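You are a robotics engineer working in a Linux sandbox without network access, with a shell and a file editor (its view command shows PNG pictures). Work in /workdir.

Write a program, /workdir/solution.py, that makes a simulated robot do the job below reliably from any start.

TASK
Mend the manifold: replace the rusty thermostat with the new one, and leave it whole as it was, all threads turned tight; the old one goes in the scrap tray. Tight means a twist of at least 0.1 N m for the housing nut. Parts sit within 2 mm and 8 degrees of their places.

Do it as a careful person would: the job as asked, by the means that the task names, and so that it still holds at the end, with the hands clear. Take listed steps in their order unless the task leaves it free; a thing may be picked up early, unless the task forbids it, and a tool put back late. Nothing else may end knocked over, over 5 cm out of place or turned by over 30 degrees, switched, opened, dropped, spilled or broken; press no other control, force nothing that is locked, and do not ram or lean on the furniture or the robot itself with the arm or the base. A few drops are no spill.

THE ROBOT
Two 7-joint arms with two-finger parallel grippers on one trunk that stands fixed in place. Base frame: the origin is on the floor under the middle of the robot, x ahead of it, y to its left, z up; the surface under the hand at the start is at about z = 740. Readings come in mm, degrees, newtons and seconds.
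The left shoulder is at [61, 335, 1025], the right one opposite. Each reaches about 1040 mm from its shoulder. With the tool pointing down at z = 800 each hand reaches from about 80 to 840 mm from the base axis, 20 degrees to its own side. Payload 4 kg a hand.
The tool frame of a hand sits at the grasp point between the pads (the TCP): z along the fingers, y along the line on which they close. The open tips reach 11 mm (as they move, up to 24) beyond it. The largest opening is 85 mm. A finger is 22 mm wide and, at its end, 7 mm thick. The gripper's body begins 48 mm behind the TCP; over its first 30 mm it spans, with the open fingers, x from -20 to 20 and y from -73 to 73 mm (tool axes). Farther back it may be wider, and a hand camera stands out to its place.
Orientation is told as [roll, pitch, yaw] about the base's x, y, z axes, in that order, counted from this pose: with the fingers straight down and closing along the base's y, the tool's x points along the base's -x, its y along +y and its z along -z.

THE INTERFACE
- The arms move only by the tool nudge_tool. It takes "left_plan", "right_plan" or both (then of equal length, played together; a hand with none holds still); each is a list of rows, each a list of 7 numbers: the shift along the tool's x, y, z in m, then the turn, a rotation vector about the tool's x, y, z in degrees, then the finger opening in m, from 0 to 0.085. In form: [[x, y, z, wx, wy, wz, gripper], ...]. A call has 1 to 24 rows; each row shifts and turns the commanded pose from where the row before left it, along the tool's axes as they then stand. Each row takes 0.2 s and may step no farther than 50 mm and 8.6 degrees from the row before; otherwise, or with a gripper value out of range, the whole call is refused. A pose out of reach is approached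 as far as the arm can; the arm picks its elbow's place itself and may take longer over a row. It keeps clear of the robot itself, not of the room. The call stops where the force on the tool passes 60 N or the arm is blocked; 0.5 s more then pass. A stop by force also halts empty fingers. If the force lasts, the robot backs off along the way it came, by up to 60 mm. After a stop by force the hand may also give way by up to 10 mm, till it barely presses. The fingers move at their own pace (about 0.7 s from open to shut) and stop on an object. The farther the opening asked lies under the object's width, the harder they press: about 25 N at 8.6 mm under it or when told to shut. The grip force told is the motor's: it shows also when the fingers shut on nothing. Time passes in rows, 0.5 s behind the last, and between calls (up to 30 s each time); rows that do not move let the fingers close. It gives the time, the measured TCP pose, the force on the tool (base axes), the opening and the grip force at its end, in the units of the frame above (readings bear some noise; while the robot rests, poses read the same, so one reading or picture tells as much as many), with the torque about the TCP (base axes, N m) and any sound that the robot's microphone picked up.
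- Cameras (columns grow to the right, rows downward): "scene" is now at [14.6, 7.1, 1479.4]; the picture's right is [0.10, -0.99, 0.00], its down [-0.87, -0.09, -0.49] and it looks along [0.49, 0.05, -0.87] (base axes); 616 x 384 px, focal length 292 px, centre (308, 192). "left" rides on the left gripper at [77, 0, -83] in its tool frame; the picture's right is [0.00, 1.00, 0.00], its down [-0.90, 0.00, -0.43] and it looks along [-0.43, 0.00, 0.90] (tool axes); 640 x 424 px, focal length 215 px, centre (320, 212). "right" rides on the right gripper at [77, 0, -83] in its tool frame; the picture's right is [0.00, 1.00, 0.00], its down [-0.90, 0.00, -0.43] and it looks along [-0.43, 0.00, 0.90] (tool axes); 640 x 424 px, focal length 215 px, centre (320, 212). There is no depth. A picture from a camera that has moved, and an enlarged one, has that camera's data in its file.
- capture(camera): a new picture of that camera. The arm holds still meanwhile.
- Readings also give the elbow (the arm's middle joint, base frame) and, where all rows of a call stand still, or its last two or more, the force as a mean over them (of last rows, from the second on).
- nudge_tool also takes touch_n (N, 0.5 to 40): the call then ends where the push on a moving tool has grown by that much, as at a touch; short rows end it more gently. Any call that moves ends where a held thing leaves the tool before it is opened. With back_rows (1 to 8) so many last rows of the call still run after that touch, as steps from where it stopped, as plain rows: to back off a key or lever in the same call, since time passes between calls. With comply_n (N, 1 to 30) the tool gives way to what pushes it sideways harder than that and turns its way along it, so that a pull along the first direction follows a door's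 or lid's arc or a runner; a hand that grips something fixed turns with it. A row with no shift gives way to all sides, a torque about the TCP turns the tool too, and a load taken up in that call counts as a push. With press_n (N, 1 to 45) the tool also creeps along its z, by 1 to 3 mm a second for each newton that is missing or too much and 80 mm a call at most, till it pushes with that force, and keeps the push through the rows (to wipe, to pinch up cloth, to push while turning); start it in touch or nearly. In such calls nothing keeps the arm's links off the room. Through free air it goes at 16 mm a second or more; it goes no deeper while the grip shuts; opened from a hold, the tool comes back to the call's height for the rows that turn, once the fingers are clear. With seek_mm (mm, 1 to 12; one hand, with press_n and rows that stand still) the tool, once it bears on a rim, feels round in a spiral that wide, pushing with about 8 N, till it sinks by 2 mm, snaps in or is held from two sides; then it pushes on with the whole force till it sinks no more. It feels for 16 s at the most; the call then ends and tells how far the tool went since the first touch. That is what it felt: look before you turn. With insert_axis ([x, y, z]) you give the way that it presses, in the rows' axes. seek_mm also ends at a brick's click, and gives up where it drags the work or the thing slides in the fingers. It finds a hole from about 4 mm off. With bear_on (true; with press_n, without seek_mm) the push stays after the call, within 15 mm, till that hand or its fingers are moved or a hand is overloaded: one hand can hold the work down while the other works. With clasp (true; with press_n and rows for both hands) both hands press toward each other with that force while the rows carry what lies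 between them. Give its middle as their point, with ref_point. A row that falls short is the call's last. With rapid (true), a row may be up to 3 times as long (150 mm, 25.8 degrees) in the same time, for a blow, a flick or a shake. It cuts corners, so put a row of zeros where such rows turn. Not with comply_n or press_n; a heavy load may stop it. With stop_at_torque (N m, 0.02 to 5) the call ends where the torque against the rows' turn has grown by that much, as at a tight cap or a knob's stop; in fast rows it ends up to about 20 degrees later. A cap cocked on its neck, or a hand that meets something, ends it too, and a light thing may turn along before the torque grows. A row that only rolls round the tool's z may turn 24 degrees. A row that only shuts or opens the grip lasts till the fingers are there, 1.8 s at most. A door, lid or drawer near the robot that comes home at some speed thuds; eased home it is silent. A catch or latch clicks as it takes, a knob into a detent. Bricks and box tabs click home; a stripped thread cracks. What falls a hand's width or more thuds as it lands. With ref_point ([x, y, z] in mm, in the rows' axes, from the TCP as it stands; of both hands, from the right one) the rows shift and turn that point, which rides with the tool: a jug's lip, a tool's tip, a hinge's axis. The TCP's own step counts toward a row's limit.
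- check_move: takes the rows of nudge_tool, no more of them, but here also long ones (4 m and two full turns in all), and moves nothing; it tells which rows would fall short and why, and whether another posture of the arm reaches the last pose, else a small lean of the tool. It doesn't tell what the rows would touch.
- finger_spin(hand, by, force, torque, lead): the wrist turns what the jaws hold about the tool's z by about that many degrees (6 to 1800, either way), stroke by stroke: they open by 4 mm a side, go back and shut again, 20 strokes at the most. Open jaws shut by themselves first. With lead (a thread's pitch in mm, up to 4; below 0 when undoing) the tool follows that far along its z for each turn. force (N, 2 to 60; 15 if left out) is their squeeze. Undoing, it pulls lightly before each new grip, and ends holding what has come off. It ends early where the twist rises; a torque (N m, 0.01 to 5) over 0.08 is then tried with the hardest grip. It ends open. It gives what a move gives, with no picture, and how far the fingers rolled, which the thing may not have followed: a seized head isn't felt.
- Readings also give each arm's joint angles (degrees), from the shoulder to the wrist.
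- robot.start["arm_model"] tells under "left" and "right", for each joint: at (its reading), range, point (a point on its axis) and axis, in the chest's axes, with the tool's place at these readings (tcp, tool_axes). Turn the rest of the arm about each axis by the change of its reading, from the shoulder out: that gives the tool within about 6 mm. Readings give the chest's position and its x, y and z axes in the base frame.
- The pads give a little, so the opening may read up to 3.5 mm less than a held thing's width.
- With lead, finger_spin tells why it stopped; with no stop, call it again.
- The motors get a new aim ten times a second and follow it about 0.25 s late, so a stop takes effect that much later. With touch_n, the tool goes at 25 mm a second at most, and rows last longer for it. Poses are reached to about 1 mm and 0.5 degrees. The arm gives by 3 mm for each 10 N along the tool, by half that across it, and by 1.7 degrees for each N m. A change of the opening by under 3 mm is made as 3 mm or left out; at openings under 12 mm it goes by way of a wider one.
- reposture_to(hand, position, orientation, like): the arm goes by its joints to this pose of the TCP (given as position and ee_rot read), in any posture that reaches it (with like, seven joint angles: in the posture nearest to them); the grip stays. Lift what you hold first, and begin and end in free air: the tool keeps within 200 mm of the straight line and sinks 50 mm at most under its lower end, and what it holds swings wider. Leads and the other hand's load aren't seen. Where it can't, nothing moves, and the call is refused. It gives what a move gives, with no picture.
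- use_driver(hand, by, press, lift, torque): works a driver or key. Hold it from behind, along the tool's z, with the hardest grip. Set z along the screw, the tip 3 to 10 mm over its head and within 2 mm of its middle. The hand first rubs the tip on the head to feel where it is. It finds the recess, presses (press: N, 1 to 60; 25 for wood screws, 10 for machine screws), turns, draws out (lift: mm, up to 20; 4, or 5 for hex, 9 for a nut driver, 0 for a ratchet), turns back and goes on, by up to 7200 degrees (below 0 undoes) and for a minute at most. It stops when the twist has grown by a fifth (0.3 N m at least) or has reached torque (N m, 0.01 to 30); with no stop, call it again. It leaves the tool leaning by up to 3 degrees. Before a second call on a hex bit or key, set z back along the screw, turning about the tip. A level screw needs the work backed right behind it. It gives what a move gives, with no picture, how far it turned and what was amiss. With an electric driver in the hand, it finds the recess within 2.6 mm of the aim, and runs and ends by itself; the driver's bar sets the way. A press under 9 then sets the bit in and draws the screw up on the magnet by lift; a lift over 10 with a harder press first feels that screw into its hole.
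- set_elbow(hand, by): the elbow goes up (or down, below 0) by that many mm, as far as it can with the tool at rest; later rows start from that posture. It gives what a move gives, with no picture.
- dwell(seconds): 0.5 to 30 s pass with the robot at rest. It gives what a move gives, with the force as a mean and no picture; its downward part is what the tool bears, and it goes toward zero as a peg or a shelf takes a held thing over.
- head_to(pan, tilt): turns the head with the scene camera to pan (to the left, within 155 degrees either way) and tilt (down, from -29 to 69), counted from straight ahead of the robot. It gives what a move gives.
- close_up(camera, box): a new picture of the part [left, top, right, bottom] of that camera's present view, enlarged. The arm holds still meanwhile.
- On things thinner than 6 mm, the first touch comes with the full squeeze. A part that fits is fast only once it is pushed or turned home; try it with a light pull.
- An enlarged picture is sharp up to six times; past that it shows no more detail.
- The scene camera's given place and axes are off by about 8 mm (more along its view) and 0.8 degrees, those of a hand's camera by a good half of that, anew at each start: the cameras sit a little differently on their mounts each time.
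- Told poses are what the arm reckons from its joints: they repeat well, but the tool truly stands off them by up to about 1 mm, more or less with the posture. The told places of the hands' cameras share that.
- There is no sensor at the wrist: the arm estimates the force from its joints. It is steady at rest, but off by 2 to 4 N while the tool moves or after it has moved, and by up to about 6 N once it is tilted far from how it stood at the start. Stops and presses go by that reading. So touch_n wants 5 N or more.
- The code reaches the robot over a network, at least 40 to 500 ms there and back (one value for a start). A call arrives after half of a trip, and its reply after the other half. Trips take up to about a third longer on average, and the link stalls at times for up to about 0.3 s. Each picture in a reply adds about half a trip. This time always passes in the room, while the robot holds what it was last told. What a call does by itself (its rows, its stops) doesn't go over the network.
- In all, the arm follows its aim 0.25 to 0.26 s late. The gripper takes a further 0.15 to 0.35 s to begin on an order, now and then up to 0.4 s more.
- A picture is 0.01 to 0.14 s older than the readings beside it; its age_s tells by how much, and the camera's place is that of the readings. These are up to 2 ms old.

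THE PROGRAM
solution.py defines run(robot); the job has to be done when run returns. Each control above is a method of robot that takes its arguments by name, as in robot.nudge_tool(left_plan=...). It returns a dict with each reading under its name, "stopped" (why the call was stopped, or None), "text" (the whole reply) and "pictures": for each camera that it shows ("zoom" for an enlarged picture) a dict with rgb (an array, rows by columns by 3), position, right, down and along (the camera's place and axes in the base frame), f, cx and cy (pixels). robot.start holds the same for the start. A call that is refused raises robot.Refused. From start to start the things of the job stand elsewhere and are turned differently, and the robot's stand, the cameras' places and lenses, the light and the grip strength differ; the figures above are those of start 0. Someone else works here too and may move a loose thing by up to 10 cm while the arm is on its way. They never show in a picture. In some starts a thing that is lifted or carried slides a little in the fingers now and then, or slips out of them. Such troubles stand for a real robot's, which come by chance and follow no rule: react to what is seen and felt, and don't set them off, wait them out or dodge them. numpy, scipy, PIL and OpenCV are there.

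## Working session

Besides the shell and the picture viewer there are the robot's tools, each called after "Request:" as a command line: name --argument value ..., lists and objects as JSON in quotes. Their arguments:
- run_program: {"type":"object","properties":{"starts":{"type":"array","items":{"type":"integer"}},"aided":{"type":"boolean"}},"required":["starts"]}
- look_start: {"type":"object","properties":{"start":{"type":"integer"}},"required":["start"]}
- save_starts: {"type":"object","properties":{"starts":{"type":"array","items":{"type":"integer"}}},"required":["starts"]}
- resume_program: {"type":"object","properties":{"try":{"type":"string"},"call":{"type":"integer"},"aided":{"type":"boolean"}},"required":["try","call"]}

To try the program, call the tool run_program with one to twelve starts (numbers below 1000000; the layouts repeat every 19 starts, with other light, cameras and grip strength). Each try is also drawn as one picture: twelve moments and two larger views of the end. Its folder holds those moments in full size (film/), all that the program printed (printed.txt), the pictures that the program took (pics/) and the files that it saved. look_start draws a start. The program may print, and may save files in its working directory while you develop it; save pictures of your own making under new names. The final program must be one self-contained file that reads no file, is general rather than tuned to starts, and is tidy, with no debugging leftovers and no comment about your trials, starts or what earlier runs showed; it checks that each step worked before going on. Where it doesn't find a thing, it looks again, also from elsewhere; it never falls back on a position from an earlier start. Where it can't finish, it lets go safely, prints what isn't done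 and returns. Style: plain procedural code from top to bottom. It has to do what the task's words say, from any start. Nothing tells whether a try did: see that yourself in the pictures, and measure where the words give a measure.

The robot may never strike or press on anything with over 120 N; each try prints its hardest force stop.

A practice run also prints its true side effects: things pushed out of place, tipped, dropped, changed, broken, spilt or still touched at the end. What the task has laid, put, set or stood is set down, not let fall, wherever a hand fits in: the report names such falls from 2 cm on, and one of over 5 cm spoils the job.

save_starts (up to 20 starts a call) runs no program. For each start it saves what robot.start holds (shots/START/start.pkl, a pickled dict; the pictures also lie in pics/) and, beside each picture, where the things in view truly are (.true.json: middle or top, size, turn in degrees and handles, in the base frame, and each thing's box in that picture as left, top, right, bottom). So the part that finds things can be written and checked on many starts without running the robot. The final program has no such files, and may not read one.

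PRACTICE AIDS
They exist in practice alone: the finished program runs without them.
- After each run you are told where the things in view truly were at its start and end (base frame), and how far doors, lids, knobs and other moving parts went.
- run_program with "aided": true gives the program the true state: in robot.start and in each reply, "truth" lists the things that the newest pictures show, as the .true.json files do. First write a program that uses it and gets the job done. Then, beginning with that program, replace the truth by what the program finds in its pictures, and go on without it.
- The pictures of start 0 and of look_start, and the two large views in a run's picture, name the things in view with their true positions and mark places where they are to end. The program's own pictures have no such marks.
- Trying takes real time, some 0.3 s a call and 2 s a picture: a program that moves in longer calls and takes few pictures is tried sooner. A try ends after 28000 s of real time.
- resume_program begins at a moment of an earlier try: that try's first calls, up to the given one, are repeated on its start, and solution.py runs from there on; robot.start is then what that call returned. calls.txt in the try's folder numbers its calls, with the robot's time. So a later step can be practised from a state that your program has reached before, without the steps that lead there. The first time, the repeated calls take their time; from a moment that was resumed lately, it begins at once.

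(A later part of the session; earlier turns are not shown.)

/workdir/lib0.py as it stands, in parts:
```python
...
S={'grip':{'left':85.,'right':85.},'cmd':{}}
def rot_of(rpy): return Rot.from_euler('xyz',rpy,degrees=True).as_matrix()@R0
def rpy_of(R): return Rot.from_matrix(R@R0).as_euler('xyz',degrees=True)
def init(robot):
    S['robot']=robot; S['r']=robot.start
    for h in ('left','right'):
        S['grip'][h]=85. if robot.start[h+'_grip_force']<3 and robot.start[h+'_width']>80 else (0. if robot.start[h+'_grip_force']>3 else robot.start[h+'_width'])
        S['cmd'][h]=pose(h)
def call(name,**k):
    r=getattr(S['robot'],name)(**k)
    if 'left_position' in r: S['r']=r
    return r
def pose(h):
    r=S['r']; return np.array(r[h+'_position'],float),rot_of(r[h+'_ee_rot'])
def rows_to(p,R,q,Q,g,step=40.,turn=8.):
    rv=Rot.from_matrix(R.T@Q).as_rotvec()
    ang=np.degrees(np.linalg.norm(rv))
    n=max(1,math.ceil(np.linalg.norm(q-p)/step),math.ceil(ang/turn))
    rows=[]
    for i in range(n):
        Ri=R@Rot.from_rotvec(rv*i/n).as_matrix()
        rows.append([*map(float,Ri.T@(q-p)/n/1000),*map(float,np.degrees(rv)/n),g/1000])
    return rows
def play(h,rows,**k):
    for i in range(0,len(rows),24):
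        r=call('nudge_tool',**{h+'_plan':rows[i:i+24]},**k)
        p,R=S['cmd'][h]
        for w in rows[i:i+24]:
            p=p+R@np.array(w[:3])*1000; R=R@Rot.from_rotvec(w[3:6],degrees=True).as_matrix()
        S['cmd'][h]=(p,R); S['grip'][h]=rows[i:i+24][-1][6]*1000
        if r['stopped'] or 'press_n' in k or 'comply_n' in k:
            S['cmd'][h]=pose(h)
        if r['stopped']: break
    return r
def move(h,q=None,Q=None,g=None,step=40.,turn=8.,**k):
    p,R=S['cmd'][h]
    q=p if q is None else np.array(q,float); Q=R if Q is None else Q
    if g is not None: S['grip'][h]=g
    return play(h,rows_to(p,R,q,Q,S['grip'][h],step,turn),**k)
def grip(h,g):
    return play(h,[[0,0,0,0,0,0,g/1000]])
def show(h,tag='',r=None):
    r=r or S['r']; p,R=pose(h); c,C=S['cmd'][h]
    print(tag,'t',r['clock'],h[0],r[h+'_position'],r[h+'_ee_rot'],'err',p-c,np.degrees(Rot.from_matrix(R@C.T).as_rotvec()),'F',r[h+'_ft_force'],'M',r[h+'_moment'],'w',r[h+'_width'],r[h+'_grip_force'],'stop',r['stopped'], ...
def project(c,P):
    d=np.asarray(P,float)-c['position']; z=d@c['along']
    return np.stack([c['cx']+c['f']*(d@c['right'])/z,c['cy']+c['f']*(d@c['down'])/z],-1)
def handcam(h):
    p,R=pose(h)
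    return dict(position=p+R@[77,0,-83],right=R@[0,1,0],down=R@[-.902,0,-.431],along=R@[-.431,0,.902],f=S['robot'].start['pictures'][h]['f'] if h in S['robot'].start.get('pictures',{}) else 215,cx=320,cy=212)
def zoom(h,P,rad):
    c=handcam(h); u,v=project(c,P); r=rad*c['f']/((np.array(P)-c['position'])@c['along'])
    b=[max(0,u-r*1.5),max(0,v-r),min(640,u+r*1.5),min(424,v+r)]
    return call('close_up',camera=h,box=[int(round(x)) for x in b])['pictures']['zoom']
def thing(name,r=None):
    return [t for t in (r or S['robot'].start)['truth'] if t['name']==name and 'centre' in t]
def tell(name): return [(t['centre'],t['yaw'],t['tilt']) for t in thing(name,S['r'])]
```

Request:
resume_program --try "runs/007_start10" --call 48 --aided true

```text
start 10: the program ran to its end; ended at 244 s after 40 calls; force stops 0; side effects: outlet nut is still touched; picture: runs/008_start10/film.png
truly, at the start (base frame, mm): water manifold middle [443.0, -26.0, 785.0], turned -27.0 degrees; thermostat middle [408.0, 225.0, 773.0], turned 36.0 degrees; thermostat housing middle [447.0, -19.0, 845.0], turned -27.0 degrees; housing nut middle [405.0, 2.0, 827.0], turned -27.0 degrees; housing nut middle [489.0, -40.0, 827.0], turned -27.0 degrees; rusty thermostat middle [447.0, -19.0, 805.0], turned -27.0 degrees; scrap tray top [423.0, -366.0, 744.0], turned -75.0 degrees; thermostat leaflet middle [708.0, -118.0, 873.0], turned -80.0 degrees; spare part board middle [457.0, 239.0, 760.0], turned -110.0 degrees; scrap tray middle [423.0, -366.0, 754.0], turned -75.0 degrees
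truly, at the end (base frame, mm): water manifold middle [443.0, -26.0, 785.0], turned -27.0 degrees; thermostat middle [408.0, 225.0, 773.0], turned 36.0 degrees; thermostat housing middle [447.0, -19.0, 845.0], turned -27.0 degrees; housing nut middle [405.0, 2.0, 848.0], turned -56.0 degrees; housing nut middle [489.0, -40.0, 827.0], turned -27.0 degrees; rusty thermostat middle [447.0, -19.0, 805.0], turned -27.0 degrees; scrap tray top [423.0, -366.0, 744.0], turned -75.0 degrees; spare part board middle [457.0, 239.0, 760.0], turned -110.0 degrees; thermostat leaflet middle [708.0, -118.0, 873.0], turned -80.0 degrees; scrap tray middle [423.0, -366.0, 754.0], turned -75.0 degrees
3, -0.2, 3.2] err [-0.4   0.5  -5.33] [ 0.31 -0.18  0.2 ] F [0.0, 1.8, 2.0] M [-0.53, -0.07, -0.09] w 16.8 34.8 stop None []
[([405.0, 2.0, 837.0], -50.0, 0), ([489.0, -40.0, 827.0], -27.0, 0)]
turn27 t 209.9 r [405.2, 2.3, 854.2] [0.3, -0.1, 3.0] err [ 0.2   0.3  -5.63] [ 0.3  -0.08  0.  ] F [0.0, 1.9, 0.8] M [-0.31, -0.09, -0.04] w 16.8 35.0 stop None []
[([405.0, 2.0, 836.0], 5.0, 0), ([489.0, -40.0, 827.0], -27.0, 0)]
turn28 t 213.8 r [404.9, 2.3, 854.2] [0.2, -0.1, 3.2] err [-0.1   0.3  -5.84] [ 0.21 -0.09  0.2 ] F [-0.5, 1.2, 0.8] M [-0.23, -0.25, -0.02] w 15.6 34.9 stop None []
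[([405.0, 2.0, 837.0], 71.0, 1), ([489.0, -40.0, 827.0], -27.0, 0)]
turn29 t 217.9 r [405.0, 2.2, 854.6] [0.2, 0.0, 3.2] err [ 0.    0.2  -5.65] [0.2  0.01 0.2 ] F [0.7, 1.8, 0.7] M [-0.46, 0.02, -0.08] w 16.8 34.8 stop None []
[([405.0, 2.0, 837.0], 130.0, 1), ([489.0, -40.0, 827.0], -27.0, 0)]
turn30 t 222.0 r [404.9, 2.0, 854.1] [0.2, 0.0, 2.8] err [-0.1   0.   -6.36] [ 0.2   0.01 -0.2 ] F [-0.7, 1.9, 0.6] M [-0.54, -0.25, 0.04] w 16.8 34.9 stop None []
[([405.0, 2.0, 837.0], -173.0, 0), ([489.0, -40.0, 827.0], -27.0, 0)]
turn31 t 225.9 r [405.4, 2.3, 854.4] [0.3, 0.2, 3.1] err [ 0.4   0.3  -6.27] [0.29 0.22 0.1 ] F [0.9, 1.3, 0.3] M [-0.4, -0.02, 0.04] w 15.9 34.6 stop None []
[([404.0, 2.0, 836.0], -107.0, 1), ([489.0, -40.0, 827.0], -27.0, 0)]
turn32 t 229.7 r [405.2, 2.2, 854.4] [0.2, -0.2, 3.2] err [ 0.2   0.2  -6.48] [ 0.21 -0.19  0.2 ] F [-0.8, 0.7, 2.5] M [-0.18, -0.22, -0.18] w 15.9 35.0 stop None []
[([405.0, 2.0, 836.0], -68.0, 2), ([489.0, -40.0, 827.0], -27.0, 0)]
turn33 t 233.6 r [404.0, 2.4, 854.7] [0.2, -0.1, 3.4] err [-1.    0.4  -6.38] [ 0.21 -0.09  0.4 ] F [-3.3, 1.3, 2.0] M [-0.25, -0.22, 0.0] w 14.8 34.3 stop None []
[([405.0, 2.0, 835.0], -65.0, 0), ([489.0, -40.0, 827.0], -27.0, 0)]
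turn34 t 237.5 r [404.5, 2.2, 853.3] [0.2, 0.0, 3.2] err [-0.5   0.2  -7.99] [0.2  0.01 0.2 ] F [-1.1, 1.4, -0.1] M [-0.1, -0.04, -0.3] w 15.6 35.1 stop None []
[([405.0, 2.0, 835.0], -64.0, 0), ([489.0, -40.0, 827.0], -27.0, 0)]
turn35 t 241.3 r [404.5, 2.4, 854.7] [0.2, 0.3, 3.2] err [-0.5  0.4 -6.8] [0.18 0.31 0.2 ] F [-0.5, 0.9, 1.0] M [-0.16, -0.2, 0.0] w 16.8 34.6 stop None []
[([404.0, 2.0, 836.0], -5.0, 2), ([489.0, -40.0, 827.0], -27.0, 0)]
 t 243.0 r [404.7, 3.2, 869.6] [0.0, 0.2, -27.0] err [-0.3  1.2 -6.9] [ 0.09  0.18 -0.  ] F [0.3, -0.1, 0.1] M [-0.14, -0.04, -0.2] w 13.2 34.4 stop None []
[([405.0, 3.0, 849.0], -56.0, 1), ([489.0, -40.0, 827.0], -27.0, 0)]
```

```bash
cd /workdir; d=$(ls -d runs/* | tail -1); cat $d/printed.txt | cut -c1-190| awk '{printf "%s ", $0; if ($0 ~ /^\[/) print ""}' | sed 's/stop None//; s/(\[489.*//' ; ls $d/pics
```

```text
 t 97.4 r [404.5, 2.2, 850.7] [0.2, 0.2, 2.9] err [-0.5  0.2 -1.3] [ 0.19  0.21 -0.1 ] F [0.5, 2.0, -3.1] M [-0.18, -0.07, 0.0] w 14.8 34.8  []  t 98.5 r [404.5, 2.2, 850.8] [0.2, 0.2, 2.9] err [-0.5  0.2 -3.2] [ 0.19  0.21 -0.1 ] F [0.8, 2.4, -9.2] M [-0.17, -0.07, -0.01] w 14.8 35.0 stop None [] turn0 t 102.8 r [404.5, 2.5, 852.2] [0.0, -0.1, 3.0] err [-0.5   0.5  -2.01] [ 0.01 -0.1  -0.  ] F [2.2, 2.9, -3.2] M [-0.25, 0.15, 0.08] w 14.8 35.2 stop None [] [([405.0, 2.0, 831.0], -180.0, 0), 
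turn1 t 106.8 r [405.1, 2.4, 852.9] [0.1, 0.1, 3.2] err [ 0.1   0.4  -1.52] [0.09 0.11 0.2 ] F [0.5, 3.6, -5.0] M [-0.51, -0.07, -0.13] w 14.8 34.7  [] [([405.0, 2.0, 831.0], -120.0, 0), 
turn2 t 111.1 r [404.7, 2.4, 852.9] [0.1, -0.1, 3.2] err [-0.3   0.4  -1.73] [ 0.11 -0.09  0.2 ] F [0.7, 3.4, -4.3] M [-0.38, -0.03, -0.13] w 14.8 34.8  [] [([405.0, 2.0, 831.0], -60.0, 0), 
turn3 t 115.5 r [405.1, 2.4, 852.8] [0.0, 0.0, 3.1] err [ 0.1   0.4  -2.03] [0.  0.  0.1] F [1.7, 2.7, -4.3] M [-0.25, 0.08, -0.03] w 14.8 35.2  [] [([405.0, 2.0, 831.0], -1.0, 0), 
turn4 t 119.6 r [405.1, 2.4, 852.5] [0.1, 0.2, 3.1] err [ 0.1   0.4  -2.54] [0.09 0.21 0.1 ] F [-0.2, 1.7, -2.1] M [-0.27, -0.34, 0.01] w 14.8 35.2  [] [([405.0, 2.0, 832.0], 59.0, 0), 
turn5 t 123.3 r [404.8, 2.3, 853.1] [0.2, 0.2, 3.1] err [-0.2   0.3  -2.15] [0.19 0.21 0.1 ] F [1.1, 2.8, -0.3] M [-0.34, 0.18, -0.1] w 14.8 34.9  [] [([405.0, 2.0, 832.0], 119.0, 0), 
turn6 t 127.3 r [405.0, 2.4, 852.6] [0.1, 0.1, 3.3] err [ 0.    0.4  -2.86] [0.09 0.11 0.3 ] F [0.5, 1.1, -4.4] M [-0.09, -0.28, -0.08] w 14.8 34.2  [] [([405.0, 2.0, 832.0], 178.0, 0), 
turn7 t 131.4 r [404.4, 2.5, 853.0] [0.2, -0.2, 3.1] err [-0.6   0.5  -2.67] [ 0.21 -0.19  0.1 ] F [-1.0, 2.1, -1.2] M [-0.33, -0.02, -0.05] w 14.8 35.0  [] [([405.0, 2.0, 832.0], -123.0, 0), 
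turn8 t 135.4 r [404.8, 2.5, 853.2] [0.2, 0.2, 3.3] err [-0.2   0.5  -2.68] [0.19 0.21 0.3 ] F [1.1, 2.1, -0.4] M [-0.34, -0.01, -0.17] w 14.8 34.7  [] [([405.0, 2.0, 832.0], -64.0, 0), 
turn9 t 139.3 r [404.7, 2.5, 853.1] [0.2, 0.2, 2.9] err [-0.3   0.5  -2.98] [ 0.19  0.21 -0.1 ] F [0.8, 2.7, -0.5] M [-0.3, 0.12, -0.11] w 14.8 34.3  [] [([405.0, 2.0, 833.0], -8.0, 0), 
turn10 t 143.2 r [404.7, 2.5, 853.5] [0.2, 0.1, 3.2] err [-0.3   0.5  -2.79] [0.19 0.11 0.2 ] F [-0.1, 2.9, -1.1] M [-0.27, -0.2, 0.01] w 12.8 34.9  [] [([405.0, 2.0, 833.0], 33.0, 0), 
turn11 t 147.0 r [405.0, 2.6, 853.5] [0.1, 0.2, 2.9] err [ 0.   0.6 -3. ] [ 0.09  0.2  -0.1 ] F [1.3, 1.5, -1.0] M [-0.3, 0.0, -0.13] w 12.8 34.9  [] [([405.0, 2.0, 833.0], 93.0, 0), 
turn12 t 150.9 r [404.8, 2.5, 853.7] [0.2, 0.0, 3.1] err [-0.2   0.5  -3.01] [0.2  0.01 0.1 ] F [-0.9, 0.9, -2.1] M [-0.08, -0.36, -0.1] w 12.8 34.6  [] [([405.0, 2.0, 833.0], 153.0, 0), 
turn13 t 155.1 r [404.9, 2.5, 853.7] [0.2, 0.2, 3.1] err [-0.1   0.5  -3.22] [0.19 0.21 0.1 ] F [1.7, 1.5, -0.9] M [-0.29, 0.02, -0.07] w 12.8 34.8  [] [([405.0, 2.0, 833.0], -147.0, 0), 
turn14 t 159.2 r [404.8, 2.6, 854.0] [0.1, 0.1, 3.2] err [-0.2   0.6  -3.13] [0.09 0.11 0.2 ] F [-1.0, 1.8, 0.9] M [-0.22, -0.42, -0.17] w 12.8 34.9  [] [([405.0, 2.0, 834.0], -87.0, 0), 
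turn15 t 163.0 r [405.3, 2.5, 854.0] [0.1, 0.0, 2.8] err [ 0.3   0.5  -3.33] [ 0.1   0.01 -0.2 ] F [0.5, 2.1, 1.6] M [-0.48, -0.19, 0.03] w 12.8 35.1  [] [([405.0, 2.0, 834.0], -27.0, 0), 
turn16 t 167.1 r [404.9, 2.5, 854.2] [0.1, -0.2, 3.0] err [-0.1   0.5  -3.34] [ 0.11 -0.19  0.  ] F [-0.7, 0.9, 1.4] M [-0.4, -0.22, -0.06] w 12.8 34.9  [] [([405.0, 2.0, 834.0], 33.0, 0), 
turn17 t 171.2 r [405.0, 2.5, 854.5] [0.2, 0.0, 3.0] err [ 0.    0.5  -3.25] [ 0.2   0.01 -0.  ] F [-1.0, 0.7, 1.1] M [-0.21, -0.05, -0.09] w 12.8 34.6  [] [([405.0, 2.0, 834.0], 93.0, 0), 
turn18 t 175.1 r [404.9, 2.4, 854.7] [0.1, -0.2, 3.0] err [-0.1   0.4  -3.26] [ 0.11 -0.19  0.  ] F [-1.9, 1.3, 1.3] M [-0.4, -0.27, -0.11] w 12.8 34.9  [] [([405.0, 2.0, 834.0], 153.0, 0), 
turn19 t 179.0 r [404.8, 2.4, 854.9] [0.1, -0.2, 2.9] err [-0.2   0.4  -3.27] [ 0.11 -0.19 -0.1 ] F [-0.1, 1.0, 3.7] M [-0.35, 0.01, -0.21] w 12.8 34.7  [] [([405.0, 2.0, 835.0], -147.0, 0), 
turn20 t 182.8 r [404.8, 2.7, 854.9] [0.1, -0.4, 3.2] err [-0.2   0.7  -3.48] [ 0.12 -0.39  0.2 ] F [-0.2, 0.8, 1.5] M [-0.3, -0.11, 0.05] w 13.2 34.7  [] [([405.0, 3.0, 835.0], -87.0, 0), 
turn21 t 186.6 r [405.0, 2.9, 854.6] [0.3, 0.1, 3.0] err [ 0.    0.9  -3.98] [ 0.29  0.12 -0.  ] F [0.5, 2.0, 1.6] M [-0.28, -0.06, -0.17] w 15.9 34.6  [] [([405.0, 3.0, 837.0], -21.0, 2), 
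turn22 t 190.3 r [404.7, 2.5, 855.4] [0.0, -0.1, 3.3] err [-0.3   0.5  -3.39] [ 0.01 -0.1   0.3 ] F [0.8, 0.7, 3.1] M [-0.21, 0.13, -0.11] w 12.8 35.3  [] [([405.0, 2.0, 835.0], 33.0, 0), 
turn23 t 194.2 r [405.2, 2.4, 854.3] [0.3, -0.2, 3.4] err [ 0.2  0.4 -4.7] [ 0.31 -0.18  0.4 ] F [0.8, 1.7, 0.5] M [-0.21, 0.03, 0.03] w 16.8 34.7  [] [([405.0, 2.0, 837.0], 92.0, 0), 
turn24 t 198.1 r [404.1, 2.0, 854.5] [0.2, 0.2, 3.2] err [-0.9   0.   -4.71] [0.19 0.21 0.2 ] F [0.6, -0.1, 1.4] M [-0.2, -0.06, -0.01] w 15.9 35.0  [] [([404.0, 2.0, 837.0], 164.0, 0), 
turn25 t 202.0 r [404.8, 2.4, 854.2] [0.1, -0.1, 3.0] err [-0.2   0.4  -5.22] [ 0.11 -0.09  0.  ] F [0.1, 1.2, 0.8] M [-0.23, -0.14, 0.04] w 16.8 35.1  [] [([405.0, 2.0, 837.0], -139.0, 1), 
turn26 t 205.8 r [404.6, 2.5, 854.3] [0.3, -0.2, 3.2] err [-0.4   0.5  -5.33] [ 0.31 -0.18  0.2 ] F [0.0, 1.8, 2.0] M [-0.53, -0.07, -0.09] w 16.8 34.8  [] [([405.0, 2.0, 837.0], -50.0, 0), 
turn27 t 209.9 r [405.2, 2.3, 854.2] [0.3, -0.1, 3.0] err [ 0.2   0.3  -5.63] [ 0.3  -0.08  0.  ] F [0.0, 1.9, 0.8] M [-0.31, -0.09, -0.04] w 16.8 35.0  [] [([405.0, 2.0, 836.0], 5.0, 0), 
turn28 t 213.8 r [404.9, 2.3, 854.2] [0.2, -0.1, 3.2] err [-0.1   0.3  -5.84] [ 0.21 -0.09  0.2 ] F [-0.5, 1.2, 0.8] M [-0.23, -0.25, -0.02] w 15.6 34.9  [] [([405.0, 2.0, 837.0], 71.0, 1), 
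turn29 t 217.9 r [405.0, 2.2, 854.6] [0.2, 0.0, 3.2] err [ 0.    0.2  -5.65] [0.2  0.01 0.2 ] F [0.7, 1.8, 0.7] M [-0.46, 0.02, -0.08] w 16.8 34.8  [] [([405.0, 2.0, 837.0], 130.0, 1), 
turn30 t 222.0 r [404.9, 2.0, 854.1] [0.2, 0.0, 2.8] err [-0.1   0.   -6.36] [ 0.2   0.01 -0.2 ] F [-0.7, 1.9, 0.6] M [-0.54, -0.25, 0.04] w 16.8 34.9  [] [([405.0, 2.0, 837.0], -173.0, 0), 
turn31 t 225.9 r [405.4, 2.3, 854.4] [0.3, 0.2, 3.1] err [ 0.4   0.3  -6.27] [0.29 0.22 0.1 ] F [0.9, 1.3, 0.3] M [-0.4, -0.02, 0.04] w 15.9 34.6  [] [([404.0, 2.0, 836.0], -107.0, 1), 
turn32 t 229.7 r [405.2, 2.2, 854.4] [0.2, -0.2, 3.2] err [ 0.2   0.2  -6.48] [ 0.21 -0.19  0.2 ] F [-0.8, 0.7, 2.5] M [-0.18, -0.22, -0.18] w 15.9 35.0  [] [([405.0, 2.0, 836.0], -68.0, 2), 
turn33 t 233.6 r [404.0, 2.4, 854.7] [0.2, -0.1, 3.4] err [-1.    0.4  -6.38] [ 0.21 -0.09  0.4 ] F [-3.3, 1.3, 2.0] M [-0.25, -0.22, 0.0] w 14.8 34.3  [] [([405.0, 2.0, 835.0], -65.0, 0), 
turn34 t 237.5 r [404.5, 2.2, 853.3] [0.2, 0.0, 3.2] err [-0.5   0.2  -7.99] [0.2  0.01 0.2 ] F [-1.1, 1.4, -0.1] M [-0.1, -0.04, -0.3] w 15.6 35.1  [] [([405.0, 2.0, 835.0], -64.0, 0), 
turn35 t 241.3 r [404.5, 2.4, 854.7] [0.2, 0.3, 3.2] err [-0.5  0.4 -6.8] [0.18 0.31 0.2 ] F [-0.5, 0.9, 1.0] M [-0.16, -0.2, 0.0] w 16.8 34.6  [] [([404.0, 2.0, 836.0], -5.0, 2), 
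 t 243.0 r [404.7, 3.2, 869.6] [0.0, 0.2, -27.0] err [-0.3  1.2 -6.9] [ 0.09  0.18 -0.  ] F [0.3, -0.1, 0.1] M [-0.14, -0.04, -0.2] w 13.2 34.4  [] [([405.0, 3.0, 849.0], -56.0, 1), 
118_zoom.json
118_zoom.png
```

```bash
cd /workdir; python3 - <<'E'
s=open('lib0.py').read()
a=s.index('def rows_to'); b=s.index('def grip')
s=s[:a]+'''def rows_to(p,R,q,Q,g,step=40.,turn=8.):
    rv=Rot.from_matrix(R.T@Q).as_rotvec()
    ang=np.degrees(np.linalg.norm(rv))
    if np.hypot(rv[0],rv[1])<2e-3 and np.linalg.norm(q-p)<0.05 and turn==8.: turn=22.
    n=max(1,math.ceil(np.linalg.norm(q-p)/step),math.ceil(ang/turn))
    rows=[]; p0,Ra=p,R
    for i in range(1,n+1):
        d=np.round(R.T@(p0+(q-p0)*i/n-p),1)
        w=np.round(Rot.from_matrix(R.T@Ra@Rot.from_rotvec(rv*i/n).as_matrix()).as_rotvec(degrees=True),1)
        if turn>8.6: w[:2]=0
        rows.append([*map(float,d/1000),*map(float,w),g/1000])
        p=p+R@d; R=R@Rot.from_rotvec(w,degrees=True).as_matrix()
    return rows
def play(h,rows,**k):
    for i in range(0,len(rows),24):
        r=call('nudge_tool',**{h+'_plan':rows[i:i+24]},**k)
        p,R=S['cmd'][h]; p0=p
        for w in rows[i:i+24]:
            p=p+R@np.array(w[:3])*1000; R=R@Rot.from_rotvec(w[3:6],degrees=True).as_matrix()
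        S['cmd'][h]=(p,R); S['grip'][h]=rows[i:i+24][-1][6]*1000
        if r['stopped'] or 'press_n' in k or 'comply_n' in k:
            S['cmd'][h]=pose(h)
            if 'touch_n' in k and np.linalg.norm(p-p0)>0:
                u=(p-p0)/np.linalg.norm(p-p0); S['cmd'][h]=(p0+u*((pose(h)[0]-p0)@u),R)
        if r['stopped']: break
    return r
def move(h,q=None,Q=None,g=None,step=40.,turn=8.,**k):
    p,R=S['cmd'][h]
    q=p if q is None else np.array(q,float); Q=R if Q is None else Q
    if g is not None: S['grip'][h]=g
    return play(h,rows_to(p,R,q,Q,S['grip'][h],step,turn),**k)
def down(yaw): return rot_of([0,0,yaw])
def yaw_of(h):
    y=rpy_of(S['cmd'][h][1])[2]
    return (y+310)%360-310
def go(h,q,yaw,g=None):
    y0=yaw_of(h)
    if abs(yaw-y0)>170: move(h,None,down((y0+yaw)/2))
    return move(h,q,down(yaw),g)
def snap(h): return call('capture',camera=h)['pictures'][h]
'''+s[b:]
open('lib0.py','w').write(s)
E
cat > exp.py <<'E'
def unscrew(h,n,yaw):
    go(h,n+[0,0,100],yaw-30,g=22); move(h,n+[0,0,45]); move(h,n+[0,0,23.2],step=6); show(h,'at nut')
    grip(h,0); show(h,'shut')
    play(h,[[0,0,0,0,0,-20,0]]*3)
    z0=n[2]+23.2
    for k in range(1,45):
        dz=round(z0+k*1.25/6-S['cmd'][h][0][2],1)
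        play(h,[[0,0,0,0,0,0,.021]]+[[0,0,-dz/1000,0,0,20,.021]]+[[0,0,0,0,0,20,.021]]*2+[[0,0,0,0,0,0,0]]+([[0,0,0,0,0,-20,0]]*3 if k<27 else []))
        if k>=27:
            za=pose(h)[0][2]
            play(h,[[0,0,-0.001,0,0,-20,0]]*3)
            rise=pose(h)[0][2]-za
            show(h,'k%d rise %.1f'%(k,rise)); print(tell('housing nut'))
            if rise>2: break
    move(h,S['cmd'][h][0]+[0,0,15],step=5); show(h,'off'); print(tell('housing nut'))
    zoom(h,pose(h)[0]-[0,0,22],20)
def park(h,xy,ztcp):
    p=S['cmd'][h][0]
    move(h,[p[0],p[1],925]); go(h,[*xy,925],0); move(h,[*xy,ztcp+12])
    move(h,[*xy,ztcp-8],step=2,touch_n=5); show(h,'touch')
def run(robot):
    init(robot)
    H=thing('thermostat housing')[0]; yaw=H['yaw']; H=np.array(H['centre'])
    T=np.array(thing('thermostat')[0]['centre'])
    N=[np.array(t['centre']) for t in thing('housing nut')]
    N.sort(key=lambda n:(n-H)[:2]@[np.cos(np.radians(yaw)),np.sin(np.radians(yaw))])
    h='left'
    for y,z in ((0,1000),(-90,930),(-180,930),(-180,850),(-90,850),(0,850)):
        go(h,[T[0],T[1],z],y); snap(h); show(h)
        if z<900: zoom(h,T,45)
    go(h,[400,400,1050],0)
    h='right'
    for y,z in ((0,1020),(-90,1020),(-180,1020),(-180,930),(-90,930),(0,930)):
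        go(h,[H[0],H[1],z],y); snap(h); show(h)
        if z<1000: zoom(h,H,65)
    for i,n in enumerate(N):
        unscrew(h,n,yaw-180*i)
        park(h,(330,-200-50*i),740+27.7)
        grip(h,25); move(h,S['cmd'][h][0]+[0,0,40]); zoom(h,S['cmd'][h][0]-[0,0,60],25); print(tell('housing nut'))
        move(h,S['cmd'][h][0]+[0,0,130])
    go(h,H+[0,0,100],yaw+90,g=55); zoom(h,H,65)
    move(h,[H[0],H[1],879],step=10); show(h); grip(h,0); show(h,'housing')
    zoom(h,H-[0,0,15],60)
    move(h,[H[0],H[1],920],step=4); show(h); print(tell('thermostat housing'))
    zoom(h,H+[0,0,25],60)
    snap(h)
E
cat lib0.py exp.py > solution.py
```

```text
(no output)
```

Request:
run_program --starts '[0,9]' --aided true

```text
start 0: the program crashed; ended at 143 s after 65 calls; force stops 0; side effects: outlet nut is still touched; picture: runs/009_start0/film.png
truly, at the start (base frame, mm): water manifold middle [436.0, -94.0, 785.0], turned -57.0 degrees; thermostat middle [384.0, 294.0, 762.0], turned -149.0 degrees; thermostat housing middle [442.0, -90.0, 845.0], turned -57.0 degrees; housing nut middle [416.0, -51.0, 827.0], turned -57.0 degrees; housing nut middle [468.0, -129.0, 827.0], turned -57.0 degrees; scrap tray top [461.0, -308.0, 744.0], turned -92.0 degrees; spare part board middle [462.0, 241.0, 760.0], turned -56.0 degrees; thermostat leaflet middle [699.0, -4.0, 873.0], turned -80.0 degrees; scrap tray middle [461.0, -308.0, 754.0], turned -92.0 degrees
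truly, at the end (base frame, mm): water manifold middle [436.0, -94.0, 785.0], turned -57.0 degrees; thermostat middle [384.0, 294.0, 762.0], turned -149.0 degrees; thermostat housing middle [442.0, -90.0, 845.0], turned -57.0 degrees; housing nut middle [416.0, -51.0, 833.0], turned -177.0 degrees; housing nut middle [468.0, -129.0, 827.0], turned -56.0 degrees; rusty thermostat middle [442.0, -90.0, 805.0], turned -57.0 degrees; scrap tray top [461.0, -308.0, 744.0], turned -92.0 degrees; thermostat leaflet middle [699.0, -4.0, 873.0], turned -80.0 degrees; scrap tray middle [461.0, -308.0, 754.0], turned -92.0 degrees; spare part board middle [462.0, 241.0, 760.0], turned -56.0 degrees
 F [1.0, -1.5, 0.5] M [0.26, 0.16, 0.1] w 85.0 0.1 stop None []
 t 22.8 r [441.7, -90.1, 1020.0] [-0.1, 0.2, -89.9] err [-0.3 -0.1  0. ] [0.2 0.1 0.1] F [1.0, -0.8, -0.8] M [0.14, 0.16, -0.04] w 85.0 0.0 stop None []
 t 25.0 r [442.8, -89.9, 1020.5] [-0.2, 0.1, 179.8] err [0.8 0.1 0.5] [ 0.2 -0.1 -0.2] F [0.0, -1.7, -0.5] M [0.3, 0.0, -0.07] w 85.0 0.0 stop None []
 t 27.0 r [442.9, -90.6, 930.5] [-0.1, -0.1, -180.0] err [ 0.9 -0.6  0.5] [ 0.1  0.1 -0. ] F [0.6, 0.8, -1.0] M [-0.19, 0.17, 0.07] w 85.0 0.1 stop None []
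 t 29.5 r [442.5, -90.1, 930.4] [0.2, -0.1, -89.9] err [ 0.5 -0.1  0.4] [-0.1 -0.2  0.1] F [0.6, -1.0, -0.5] M [0.15, 0.1, -0.07] w 85.0 0.0 stop None []
 t 32.2 r [442.4, -90.7, 930.3] [0.0, 0.0, 0.0] err [ 0.4 -0.7  0.3] [0. 0. 0.] F [0.8, 0.7, 0.0] M [-0.12, 0.23, 0.08] w 85.0 0.0 stop None []
at nut t 38.4 r [416.1, -51.0, 849.7] [-0.2, -0.1, -87.0] err [ 0.06  0.02 -0.5 ] [-0.11  0.19 -0.  ] F [-1.3, -0.4, 1.0] M [0.06, -0.18, -0.02] w 22.4 0.1 stop None []
shut t 39.9 r [416.2, -51.0, 850.1] [-0.1, -0.1, -86.9] err [ 0.16  0.02 -0.1 ] [-0.11  0.09  0.1 ] F [-0.4, -1.0, 1.2] M [0.17, -0.09, 0.01] w 12.9 25.4 stop None []
k27 rise 0.5 t 142.3 r [416.3, -50.7, 856.2] [0.2, 0.0, -27.1] err [ 0.26  0.32 -2.6 ] [ 0.18 -0.09 -0.1 ] F [0.5, 0.6, -9.8] M [0.09, 0.29, 0.03] w 12.9 24.7 stop None []
[([416.0, -51.0, 833.0], -177.0, 0), ([468.0, -129.0, 827.0], -56.0, 0)]
Traceback (most recent call last):
  File "solution.py", line 113, in run
    unscrew(h,n,yaw-180*i)
    ~~~~~~~^^^^^^^^^^^^^^^
  File "solution.py", line 84, in unscrew
    play(h,[[0,0,0,0,0,0,.021]]+[[0,0,-dz/1000,0,0,20,.021]]+[[0,0,0,0,0,20,.021]]*2+[[0,0,0,0,0,0,0]]+([[0,0,0,0,0,-20,0]]*3 if k<27 else []))
    ~~~~^^^^^^^^^^^^^^^^^^^^^^^^^^^^^^^^^^^^^^^^^^^^^^^^^^^^^^^^^^^^^^^^^^^^^^^^^^^^^^^^^^^^^^^^^^^^^^^^^^^^^^^^^^^^^^^^^^^^^^^^^^^^^^^^^^^^^^^
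  File "solution.py", line 34, in play
    r=call('nudge_tool',**{h+'_plan':rows[i:i+24]},**k)
  File "solution.py", line 14, in call
    r=getattr(S['robot'],name)(**k)
Refused: row 2 steps farther than a row can; nothing moved

start 9: the program crashed; ended at 165 s after 65 calls; force stops 0; side effects: outlet nut is still touched; picture: runs/009_start9/film.png
truly, at the start (base frame, mm): water manifold middle [474.0, 12.0, 785.0], turned -86.0 degrees; thermostat middle [491.0, 391.0, 765.0], turned -28.0 degrees; thermostat housing middle [482.0, 13.0, 845.0], turned -86.0 degrees; housing nut middle [479.0, 59.0, 827.0], turned -86.0 degrees; housing nut middle [484.0, -34.0, 827.0], turned -86.0 degrees; scrap tray top [487.0, -195.0, 744.0], turned -76.0 degrees; spare part board middle [467.0, 330.0, 760.0], turned -125.0 degrees; scrap tray middle [487.0, -195.0, 754.0], turned -76.0 degrees; thermostat leaflet middle [727.0, 57.0, 873.0], turned -100.0 degrees
truly, at the end (base frame, mm): water manifold middle [474.0, 12.0, 785.0], turned -86.0 degrees; thermostat middle [491.0, 391.0, 765.0], turned -28.0 degrees; thermostat housing middle [481.0, 12.0, 845.0], turned -86.0 degrees; housing nut middle [479.0, 59.0, 833.0], turned 154.0 degrees; housing nut middle [485.0, -34.0, 827.0], turned -86.0 degrees; rusty thermostat middle [482.0, 13.0, 805.0], turned -86.0 degrees; scrap tray top [487.0, -195.0, 744.0], turned -76.0 degrees; thermostat leaflet middle [727.0, 57.0, 873.0], turned -100.0 degrees; scrap tray middle [487.0, -195.0, 754.0], turned -76.0 degrees; spare part board middle [467.0, 330.0, 760.0], turned -125.0 degrees
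, -0.11] w 85.1 0.0 stop None []
 t 27.7 r [482.1, 12.2, 1020.2] [0.2, -0.1, -90.2] err [ 0.11 -0.78  0.22] [-0.1 -0.2 -0.2] F [-2.2, 0.6, -1.7] M [0.07, -0.32, 0.01] w 85.1 0.1 stop None []
 t 30.9 r [482.0, 12.1, 1020.2] [-0.1, 0.1, -180.0] err [ 0.01 -0.88  0.22] [ 0.1 -0.1  0. ] F [-2.1, 0.5, -2.0] M [-0.01, -0.29, 0.07] w 85.1 0.0 stop None []
 t 33.8 r [481.9, 12.9, 929.2] [-0.1, 0.1, -179.9] err [-0.09 -0.08 -0.78] [ 0.1 -0.1  0.1] F [0.0, 1.3, -1.6] M [-0.22, -0.11, 0.07] w 85.1 0.0 stop None []
 t 37.3 r [482.7, 12.3, 929.8] [0.1, -0.2, -89.8] err [ 0.71 -0.68 -0.18] [-0.2 -0.1  0.2] F [-1.1, 0.6, -1.8] M [-0.06, -0.22, 0.02] w 85.1 0.0 stop None []
 t 40.8 r [482.2, 12.6, 929.4] [0.0, -0.1, 0.2] err [ 0.21 -0.38 -0.58] [ 0.  -0.1  0.2] F [-0.6, -0.1, -1.7] M [0.06, 0.0, 0.03] w 85.1 0.0 stop None []
at nut t 49.1 r [479.0, 58.7, 849.8] [-0.1, -0.2, -116.1] err [-0.01 -0.26 -0.38] [-0.14  0.18 -0.1 ] F [-1.0, 1.0, -1.4] M [-0.07, -0.21, 0.0] w 22.4 0.0 stop None []
shut t 50.9 r [477.4, 59.2, 850.2] [-0.2, -0.1, -116.0] err [-1.61  0.24  0.02] [-0.    0.22 -0.  ] F [-3.8, 2.0, -1.3] M [-0.14, -0.1, -0.06] w 12.7 44.9 stop None []
k27 rise 0.4 t 164.3 r [478.0, 59.4, 856.6] [0.1, -0.1, -55.5] err [-1.01  0.44 -2.18] [-0.03 -0.14  0.5 ] F [-3.0, 4.5, -6.8] M [-0.08, -0.17, -0.04] w 12.7 45.6 stop None []
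[([479.0, 59.0, 833.0], 154.0, 0), ([485.0, -34.0, 827.0], -86.0, 0)]
Traceback (most recent call last):
  File "solution.py", line 113, in run
    unscrew(h,n,yaw-180*i)
    ~~~~~~~^^^^^^^^^^^^^^^
  File "solution.py", line 84, in unscrew
    play(h,[[0,0,0,0,0,0,.021]]+[[0,0,-dz/1000,0,0,20,.021]]+[[0,0,0,0,0,20,.021]]*2+[[0,0,0,0,0,0,0]]+([[0,0,0,0,0,-20,0]]*3 if k<27 else []))
    ~~~~^^^^^^^^^^^^^^^^^^^^^^^^^^^^^^^^^^^^^^^^^^^^^^^^^^^^^^^^^^^^^^^^^^^^^^^^^^^^^^^^^^^^^^^^^^^^^^^^^^^^^^^^^^^^^^^^^^^^^^^^^^^^^^^^^^^^^^^
  File "solution.py", line 34, in play
    r=call('nudge_tool',**{h+'_plan':rows[i:i+24]},**k)
  File "solution.py", line 14, in call
    r=getattr(S['robot'],name)(**k)
Refused: row 2 steps farther than a row can; nothing moved
```

```bash
cd /workdir; d=$(ls -d runs/*_start0 | tail -1); cat $d/printed.txt | cut -c1-190; ls $d/pics/*.png
```

```text
 t 2.0 l [384.1, 293.9, 999.7] [-0.2, 0.0, 0.2] err [ 0.13 -0.13 -0.27] [-0.2 -0.   0.2] F [0.9, -0.4, -1.1] M [-0.06, -0.04, -0.02] w 85.0 0.1 stop None []
 t 6.1 l [383.7, 293.1, 930.9] [0.1, -0.2, -88.5] err [-0.27 -0.93  0.93] [-0.2 -0.1  1.5] F [-0.2, -0.8, -0.2] M [0.24, -0.17, 0.1] w 85.0 0.0 stop None []
 t 7.3 l [381.6, 292.7, 930.3] [0.1, 0.1, -88.4] err [-2.37 -1.33  0.33] [ 0.   -0.16 91.6 ] F [0.1, -0.8, 0.0] M [0.28, -0.12, 0.15] w 85.0 0.0 stop None []
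 t 8.7 l [382.2, 291.9, 849.9] [-0.1, 0.2, -88.5] err [-1.77 -2.13 -0.07] [ 0.24 -0.08 91.5 ] F [0.1, -0.5, 0.7] M [0.0, 0.08, 0.33] w 85.0 0.1 stop None []
 t 12.5 l [382.5, 292.6, 850.2] [0.3, -0.3, 1.4] err [-1.47 -1.43  0.23] [ 0.01 -0.47 91.4 ] F [0.0, -1.3, -2.2] M [0.06, -0.1, 0.0] w 85.0 0.2 stop None []
 t 16.2 l [382.4, 292.1, 850.0] [-0.2, -0.2, 91.2] err [-1.57 -1.93  0.03] [ 0.   -0.31 91.2 ] F [-0.3, -1.8, -0.5] M [0.18, 0.0, 0.23] w 85.0 0.1 stop None []
 t 20.5 r [442.2, -90.2, 1019.2] [-0.2, 0.1, 0.0] err [ 0.2 -0.2 -0.8] [-0.2  0.1  0. ] F [1.0, -1.5, 0.5] M [0.26, 0.16, 0.1] w 85.0 0.1 stop None []
 t 22.8 r [441.7, -90.1, 1020.0] [-0.1, 0.2, -89.9] err [-0.3 -0.1  0. ] [0.2 0.1 0.1] F [1.0, -0.8, -0.8] M [0.14, 0.16, -0.04] w 85.0 0.0 stop None []
 t 25.0 r [442.8, -89.9, 1020.5] [-0.2, 0.1, 179.8] err [0.8 0.1 0.5] [ 0.2 -0.1 -0.2] F [0.0, -1.7, -0.5] M [0.3, 0.0, -0.07] w 85.0 0.0 stop None []
 t 27.0 r [442.9, -90.6, 930.5] [-0.1, -0.1, -180.0] err [ 0.9 -0.6  0.5] [ 0.1  0.1 -0. ] F [0.6, 0.8, -1.0] M [-0.19, 0.17, 0.07] w 85.0 0.1 stop None []
 t 29.5 r [442.5, -90.1, 930.4] [0.2, -0.1, -89.9] err [ 0.5 -0.1  0.4] [-0.1 -0.2  0.1] F [0.6, -1.0, -0.5] M [0.15, 0.1, -0.07] w 85.0 0.0 stop None []
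 t 32.2 r [442.4, -90.7, 930.3] [0.0, 0.0, 0.0] err [ 0.4 -0.7  0.3] [0. 0. 0.] F [0.8, 0.7, 0.0] M [-0.12, 0.23, 0.08] w 85.0 0.0 stop None []
at nut t 38.4 r [416.1, -51.0, 849.7] [-0.2, -0.1, -87.0] err [ 0.06  0.02 -0.5 ] [-0.11  0.19 -0.  ] F [-1.3, -0.4, 1.0] M [0.06, -0.18, -0.02] w 22.4 0.1 stop None []
shut t 39.9 r [416.2, -51.0, 850.1] [-0.1, -0.1, -86.9] err [ 0.16  0.02 -0.1 ] [-0.11  0.09  0.1 ] F [-0.4, -1.0, 1.2] M [0.17, -0.09, 0.01] w 12.9 25.4 stop None []
k27 rise 0.5 t 142.3 r [416.3, -50.7, 856.2] [0.2, 0.0, -27.1] err [ 0.26  0.32 -2.6 ] [ 0.18 -0.09 -0.1 ] F [0.5, 0.6, -9.8] M [0.09, 0.29, 0.03] w 12.9 24.7 stop None []
[([416.0, -51.0, 833.0], -177.0, 0), ([468.0, -129.0, 827.0], -56.0, 0)]
Traceback (most recent call last):
  File "solution.py", line 113, in run
    unscrew(h,n,yaw-180*i)
    ~~~~~~~^^^^^^^^^^^^^^^
  File "solution.py", line 84, in unscrew
    play(h,[[0,0,0,0,0,0,.021]]+[[0,0,-dz/1000,0,0,20,.021]]+[[0,0,0,0,0,20,.021]]*2+[[0,0,0,0,0,0,0]]+([[0,0,0,0,0,-20,0]]*3 if k<27 else []))
    ~~~~^^^^^^^^^^^^^^^^^^^^^^^^^^^^^^^^^^^^^^^^^^^^^^^^^^^^^^^^^^^^^^^^^^^^^^^^^^^^^^^^^^^^^^^^^^^^^^^^^^^^^^^^^^^^^^^^^^^^^^^^^^^^^^^^^^^^^^^
  File "solution.py", line 34, in play
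    r=call('nudge_tool',**{h+'_plan':rows[i:i+24]},**k)
  File "solution.py", line 14, in call
    r=getattr(S['robot'],name)(**k)
Refused: row 2 steps farther than a row can; nothing moved
runs/009_start0/pics/000_left.png
runs/009_start0/pics/000_right.png
runs/009_start0/pics/000_scene.png
runs/009_start0/pics/002_left.png
runs/009_start0/pics/005_left.png
runs/009_start0/pics/007_left.png
runs/009_start0/pics/009_left.png
runs/009_start0/pics/010_zoom.png
runs/009_start0/pics/013_left.png
runs/009_start0/pics/014_zoom.png
runs/009_start0/pics/016_left.png
runs/009_start0/pics/017_zoom.png
runs/009_start0/pics/021_right.png
runs/009_start0/pics/023_right.png
runs/009_start0/pics/026_right.png
runs/009_start0/pics/028_right.png
runs/009_start0/pics/029_zoom.png
runs/009_start0/pics/031_right.png
runs/009_start0/pics/032_zoom.png
runs/009_start0/pics/035_right.png
runs/009_start0/pics/036_zoom.png
```

```bash
cd /workdir; head -8 runs/009_start0/calls.txt; head -8 runs/009_start9/printed.txt; cat > exp.py <<'E'
def brief(r):
    print('   ',{k:v for k,v in r.items() if k not in ('text','truth','pictures') and not k.startswith(('right','chest','head'))})
def run(robot):
    init(robot)
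    T=np.array(thing('thermostat')[0]['centre'])
    h='left'
    for y,z in ((0,1000),(-90,930),(-180,930)):
        print(rows_to(*S['cmd'][h],np.array([T[0],T[1],z]),down(y),85))
        r=go(h,[T[0],T[1],z],y); brief(r)
    print(r['text'])
    for d in (1,1.5,2,2.5):
        try: print(d,robot.check_move(left_plan=[[0,0,d/1000,0,0,-20,.085]])['text']); robot.nudge_tool(left_plan=[[0,0,d/1000,0,0,-20,.085],[0,0,-d/1000,0,0,20,.085]])
        except robot.Refused as e: print(d,e)
    print(robot.check_move(left_plan=[[0,0,0,0,0,90,.085],[0,0,0,0,0,90,.085],[0.9,0,0,0,0,0,.085]]))
E
cat lib0.py exp.py > solution.py
```

```text
1 2.0 s nudge_tool
2 2.3 s capture
3 6.1 s nudge_tool
4 6.3 s capture
5 7.3 s nudge_tool
6 7.5 s capture
7 8.7 s nudge_tool
8 8.9 s capture
 t 2.8 l [491.3, 389.8, 1000.4] [0.0, 0.1, 0.1] err [ 0.33 -1.17  0.37] [-0.   0.1  0.1] F [0.1, -1.6, -1.4] M [0.17, 0.0, -0.03] w 85.1 0.0 stop None []
 t 6.8 l [490.8, 390.1, 959.1] [0.0, -0.1, -53.4] err [-0.17 -0.87 29.07] [-0.1  -0.03 36.6 ] F [-1.1, -0.6, -0.8] M [0.12, -0.05, 0.01] w 85.1 0.1 stop None []
 t 8.6 l [489.9, 390.0, 959.0] [0.0, -0.2, -53.5] err [-1.07 -0.97 28.97] [ -0.22   0.11 126.5 ] F [-0.5, -0.1, -1.0] M [0.09, 0.0, 0.04] w 85.1 0.1 stop None []
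 t 10.8 l [490.3, 389.1, 878.2] [-0.1, -0.1, -53.4] err [-0.67 -1.87 28.17] [ -0.05   0.17 126.6 ] F [-0.4, 0.5, 0.6] M [-0.13, 0.12, 0.0] w 85.1 0.0 stop None []
 t 14.2 l [490.3, 389.3, 878.2] [-0.1, -0.3, 36.7] err [-0.67 -1.67 28.17] [ -0.28  -0.28 126.7 ] F [0.1, -2.0, -1.5] M [0.26, 0.04, -0.07] w 85.1 0.0 stop None []
 t 18.5 l [490.0, 389.1, 878.7] [-0.2, 0.0, 126.6] err [-0.97 -1.87 28.67] [ -0.11  -0.22 126.6 ] F [-0.2, -1.6, 0.5] M [0.16, -0.01, -0.09] w 85.1 0.0 stop None []
 t 24.9 r [481.6, 12.3, 1020.3] [0.0, 0.1, 0.1] err [-0.39 -0.68  0.32] [-0.   0.1  0.1] F [-1.4, 0.6, -1.2] M [-0.1, -0.23, -0.11] w 85.1 0.0 stop None []
 t 27.7 r [482.1, 12.2, 1020.2] [0.2, -0.1, -90.2] err [ 0.11 -0.78  0.22] [-0.1 -0.2 -0.2] F [-2.2, 0.6, -1.7] M [0.07, -0.32, 0.01] w 85.1 0.1 stop None []
```

Request:
run_program --starts '[0]' --aided true

```text
start 0: the program ran to its end; ended at 11 s after 12 calls; force stops 0; side effects: none; picture: runs/010_start0/film.png
truly, at the start (base frame, mm): water manifold middle [436.0, -94.0, 785.0], turned -57.0 degrees; thermostat middle [384.0, 294.0, 762.0], turned -149.0 degrees; thermostat housing middle [442.0, -90.0, 845.0], turned -57.0 degrees; housing nut middle [416.0, -51.0, 827.0], turned -57.0 degrees; housing nut middle [468.0, -129.0, 827.0], turned -57.0 degrees; scrap tray top [461.0, -308.0, 744.0], turned -92.0 degrees; spare part board middle [462.0, 241.0, 760.0], turned -56.0 degrees; thermostat leaflet middle [699.0, -4.0, 873.0], turned -80.0 degrees; scrap tray middle [461.0, -308.0, 754.0], turned -92.0 degrees
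truly, at the end (base frame, mm): water manifold middle [436.0, -94.0, 785.0], turned -57.0 degrees; thermostat middle [384.0, 294.0, 762.0], turned -149.0 degrees; thermostat housing middle [442.0, -90.0, 845.0], turned -57.0 degrees; housing nut middle [416.0, -51.0, 827.0], turned -57.0 degrees; housing nut middle [468.0, -129.0, 827.0], turned -57.0 degrees; scrap tray top [461.0, -308.0, 744.0], turned -92.0 degrees; spare part board middle [462.0, 241.0, 760.0], turned -56.0 degrees; red plug middle [487.0, 567.0, 748.0], turned 0.0 degrees; red plug middle [557.0, 572.0, 748.0], turned 0.0 degrees; red plug middle [522.0, 602.0, 748.0], turned 0.0 degrees; scrap tray middle [461.0, -308.0, 754.0], turned -92.0 degrees; red plug middle [592.0, 607.0, 748.0], turned 0.0 degrees; thermostat leaflet middle [699.0, -4.0, 873.0], turned -80.0 degrees; black plug middle [627.0, 617.0, 748.0], turned 0.0 degrees
n reach
2 row 1 steps farther than a row can; nothing moved
2.5 every row is in reach
2.5 row 1 steps farther than a row can; nothing moved
{'stopped': None, 'text': 'left hand would fall short: row 1, 2, 3 (row 1: joint 6, 7 at its end (1 is at the shoulder); short by 1.0 mm and 90.0 degrees; no clear posture reaches the last pose from here)', 'left hand would fall short': 'row 1, 2, 3 (row 1: joint 6, 7 at its end (1 is at the shoulder); short by 1.0 mm and 90.0 degrees; no clear posture reaches the last pose from here)', 'truth': [{'name': 'water manifold', 'centre': [436.0, -94.0, 785.0], 'size': [200.0, 125.0, 91.0], 'yaw': -57.0, 'tilt': 0, 'foot_top_z': [740.0, 831.0]}, {'name': 'thermostat', 'centre': [384.0, 294.0, 762.0], 'size': [54.0, 54.0, 48.0], 'yaw': -149.0, 'tilt': 140, 'foot_top_z': [727.0, 798.0]}, {'name': 'thermostat housing', 'centre': [442.0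, -90.0, 845.0], 'size': [119.0, 70.0, 66.0], 'yaw': -57.0, 'tilt': 0, 'foot_top_z': [812.0, 878.0]}, {'name': 'housing nut', 'centre': [416.0, -51.0, 827.0], 'size': [17.0, 17.0, 11.0], 'yaw': -57.0, 'tilt': 0, 'foot_top_z': [822.0, 833.0]}, {'name': 'housing nut', 'centre': [468.0, -129.0, 827.0], 'size': [17.0, 17.0, 11.0], 'yaw': -57.0, 'tilt': 0, 'foot_top_z': [822.0, 833.0]}, {'name': 'scrap tray', 'top': [461.0, -308.0, 744.0], 'size': [144.0, 114.0], 'yaw': -92.0}, {'name': 'spare part board', 'centre': [462.0, 241.0, 760.0], 'size': [110.0, 110.0, 41.0], 'yaw': -56.0, 'tilt': 0, 'foot_top_z': [740.0, 781.0]}, {'name': 'red plug', 'centre': [487.0, 567.0, 748.0], 'size': [16.0, 16.0, 50.0], 'yaw': 0.0, 'tilt': 90, 'foot_top_z': [738.0, 758.0]}, {'name': 'red plug', 'centre': [557.0, 572.0, 748.0], 'size': [16.0, 16.0, 50.0], 'yaw': 0.0, 'tilt': 90, 'foot_top_z': [738.0, 758.0]}, {'name': 'red plug', 'centre': [522.0, 602.0, 748.0], 'size': [16.0, 16.0, 50.0], 'yaw': 0.0, 'tilt': 90, 'foot_top_z': [738.0, 758.0]}, {'name': 'scrap tray', 'centre': [461.0, -308.0, 754.0], 'size': [150.0, 120.0, 28.0], 'yaw': -92.0, 'tilt': 0, 'foot_top_z': [740.0, 768.0]}, {'name': 'red plug', 'centre': [592.0, 607.0, 748.0], 'size': [16.0, 16.0, 50.0], 'yaw': 0.0, 'tilt': 90, 'foot_top_z': [738.0, 758.0]}, {'name': 'thermostat leaflet', 'centre': [699.0, -4.0, 873.0], 'size': [420.0, 193.0, 265.0], 'yaw': -80.0, 'tilt': 0, 'foot_top_z': [740.0, 1005.0]}, {'name': 'black plug', 'centre': [627.0, 617.0, 748.0], 'size': [16.0, 16.0, 50.0], 'yaw': 0.0, 'tilt': 90, 'foot_top_z': [738.0, 758.0]}], 'pictures': {}}
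```

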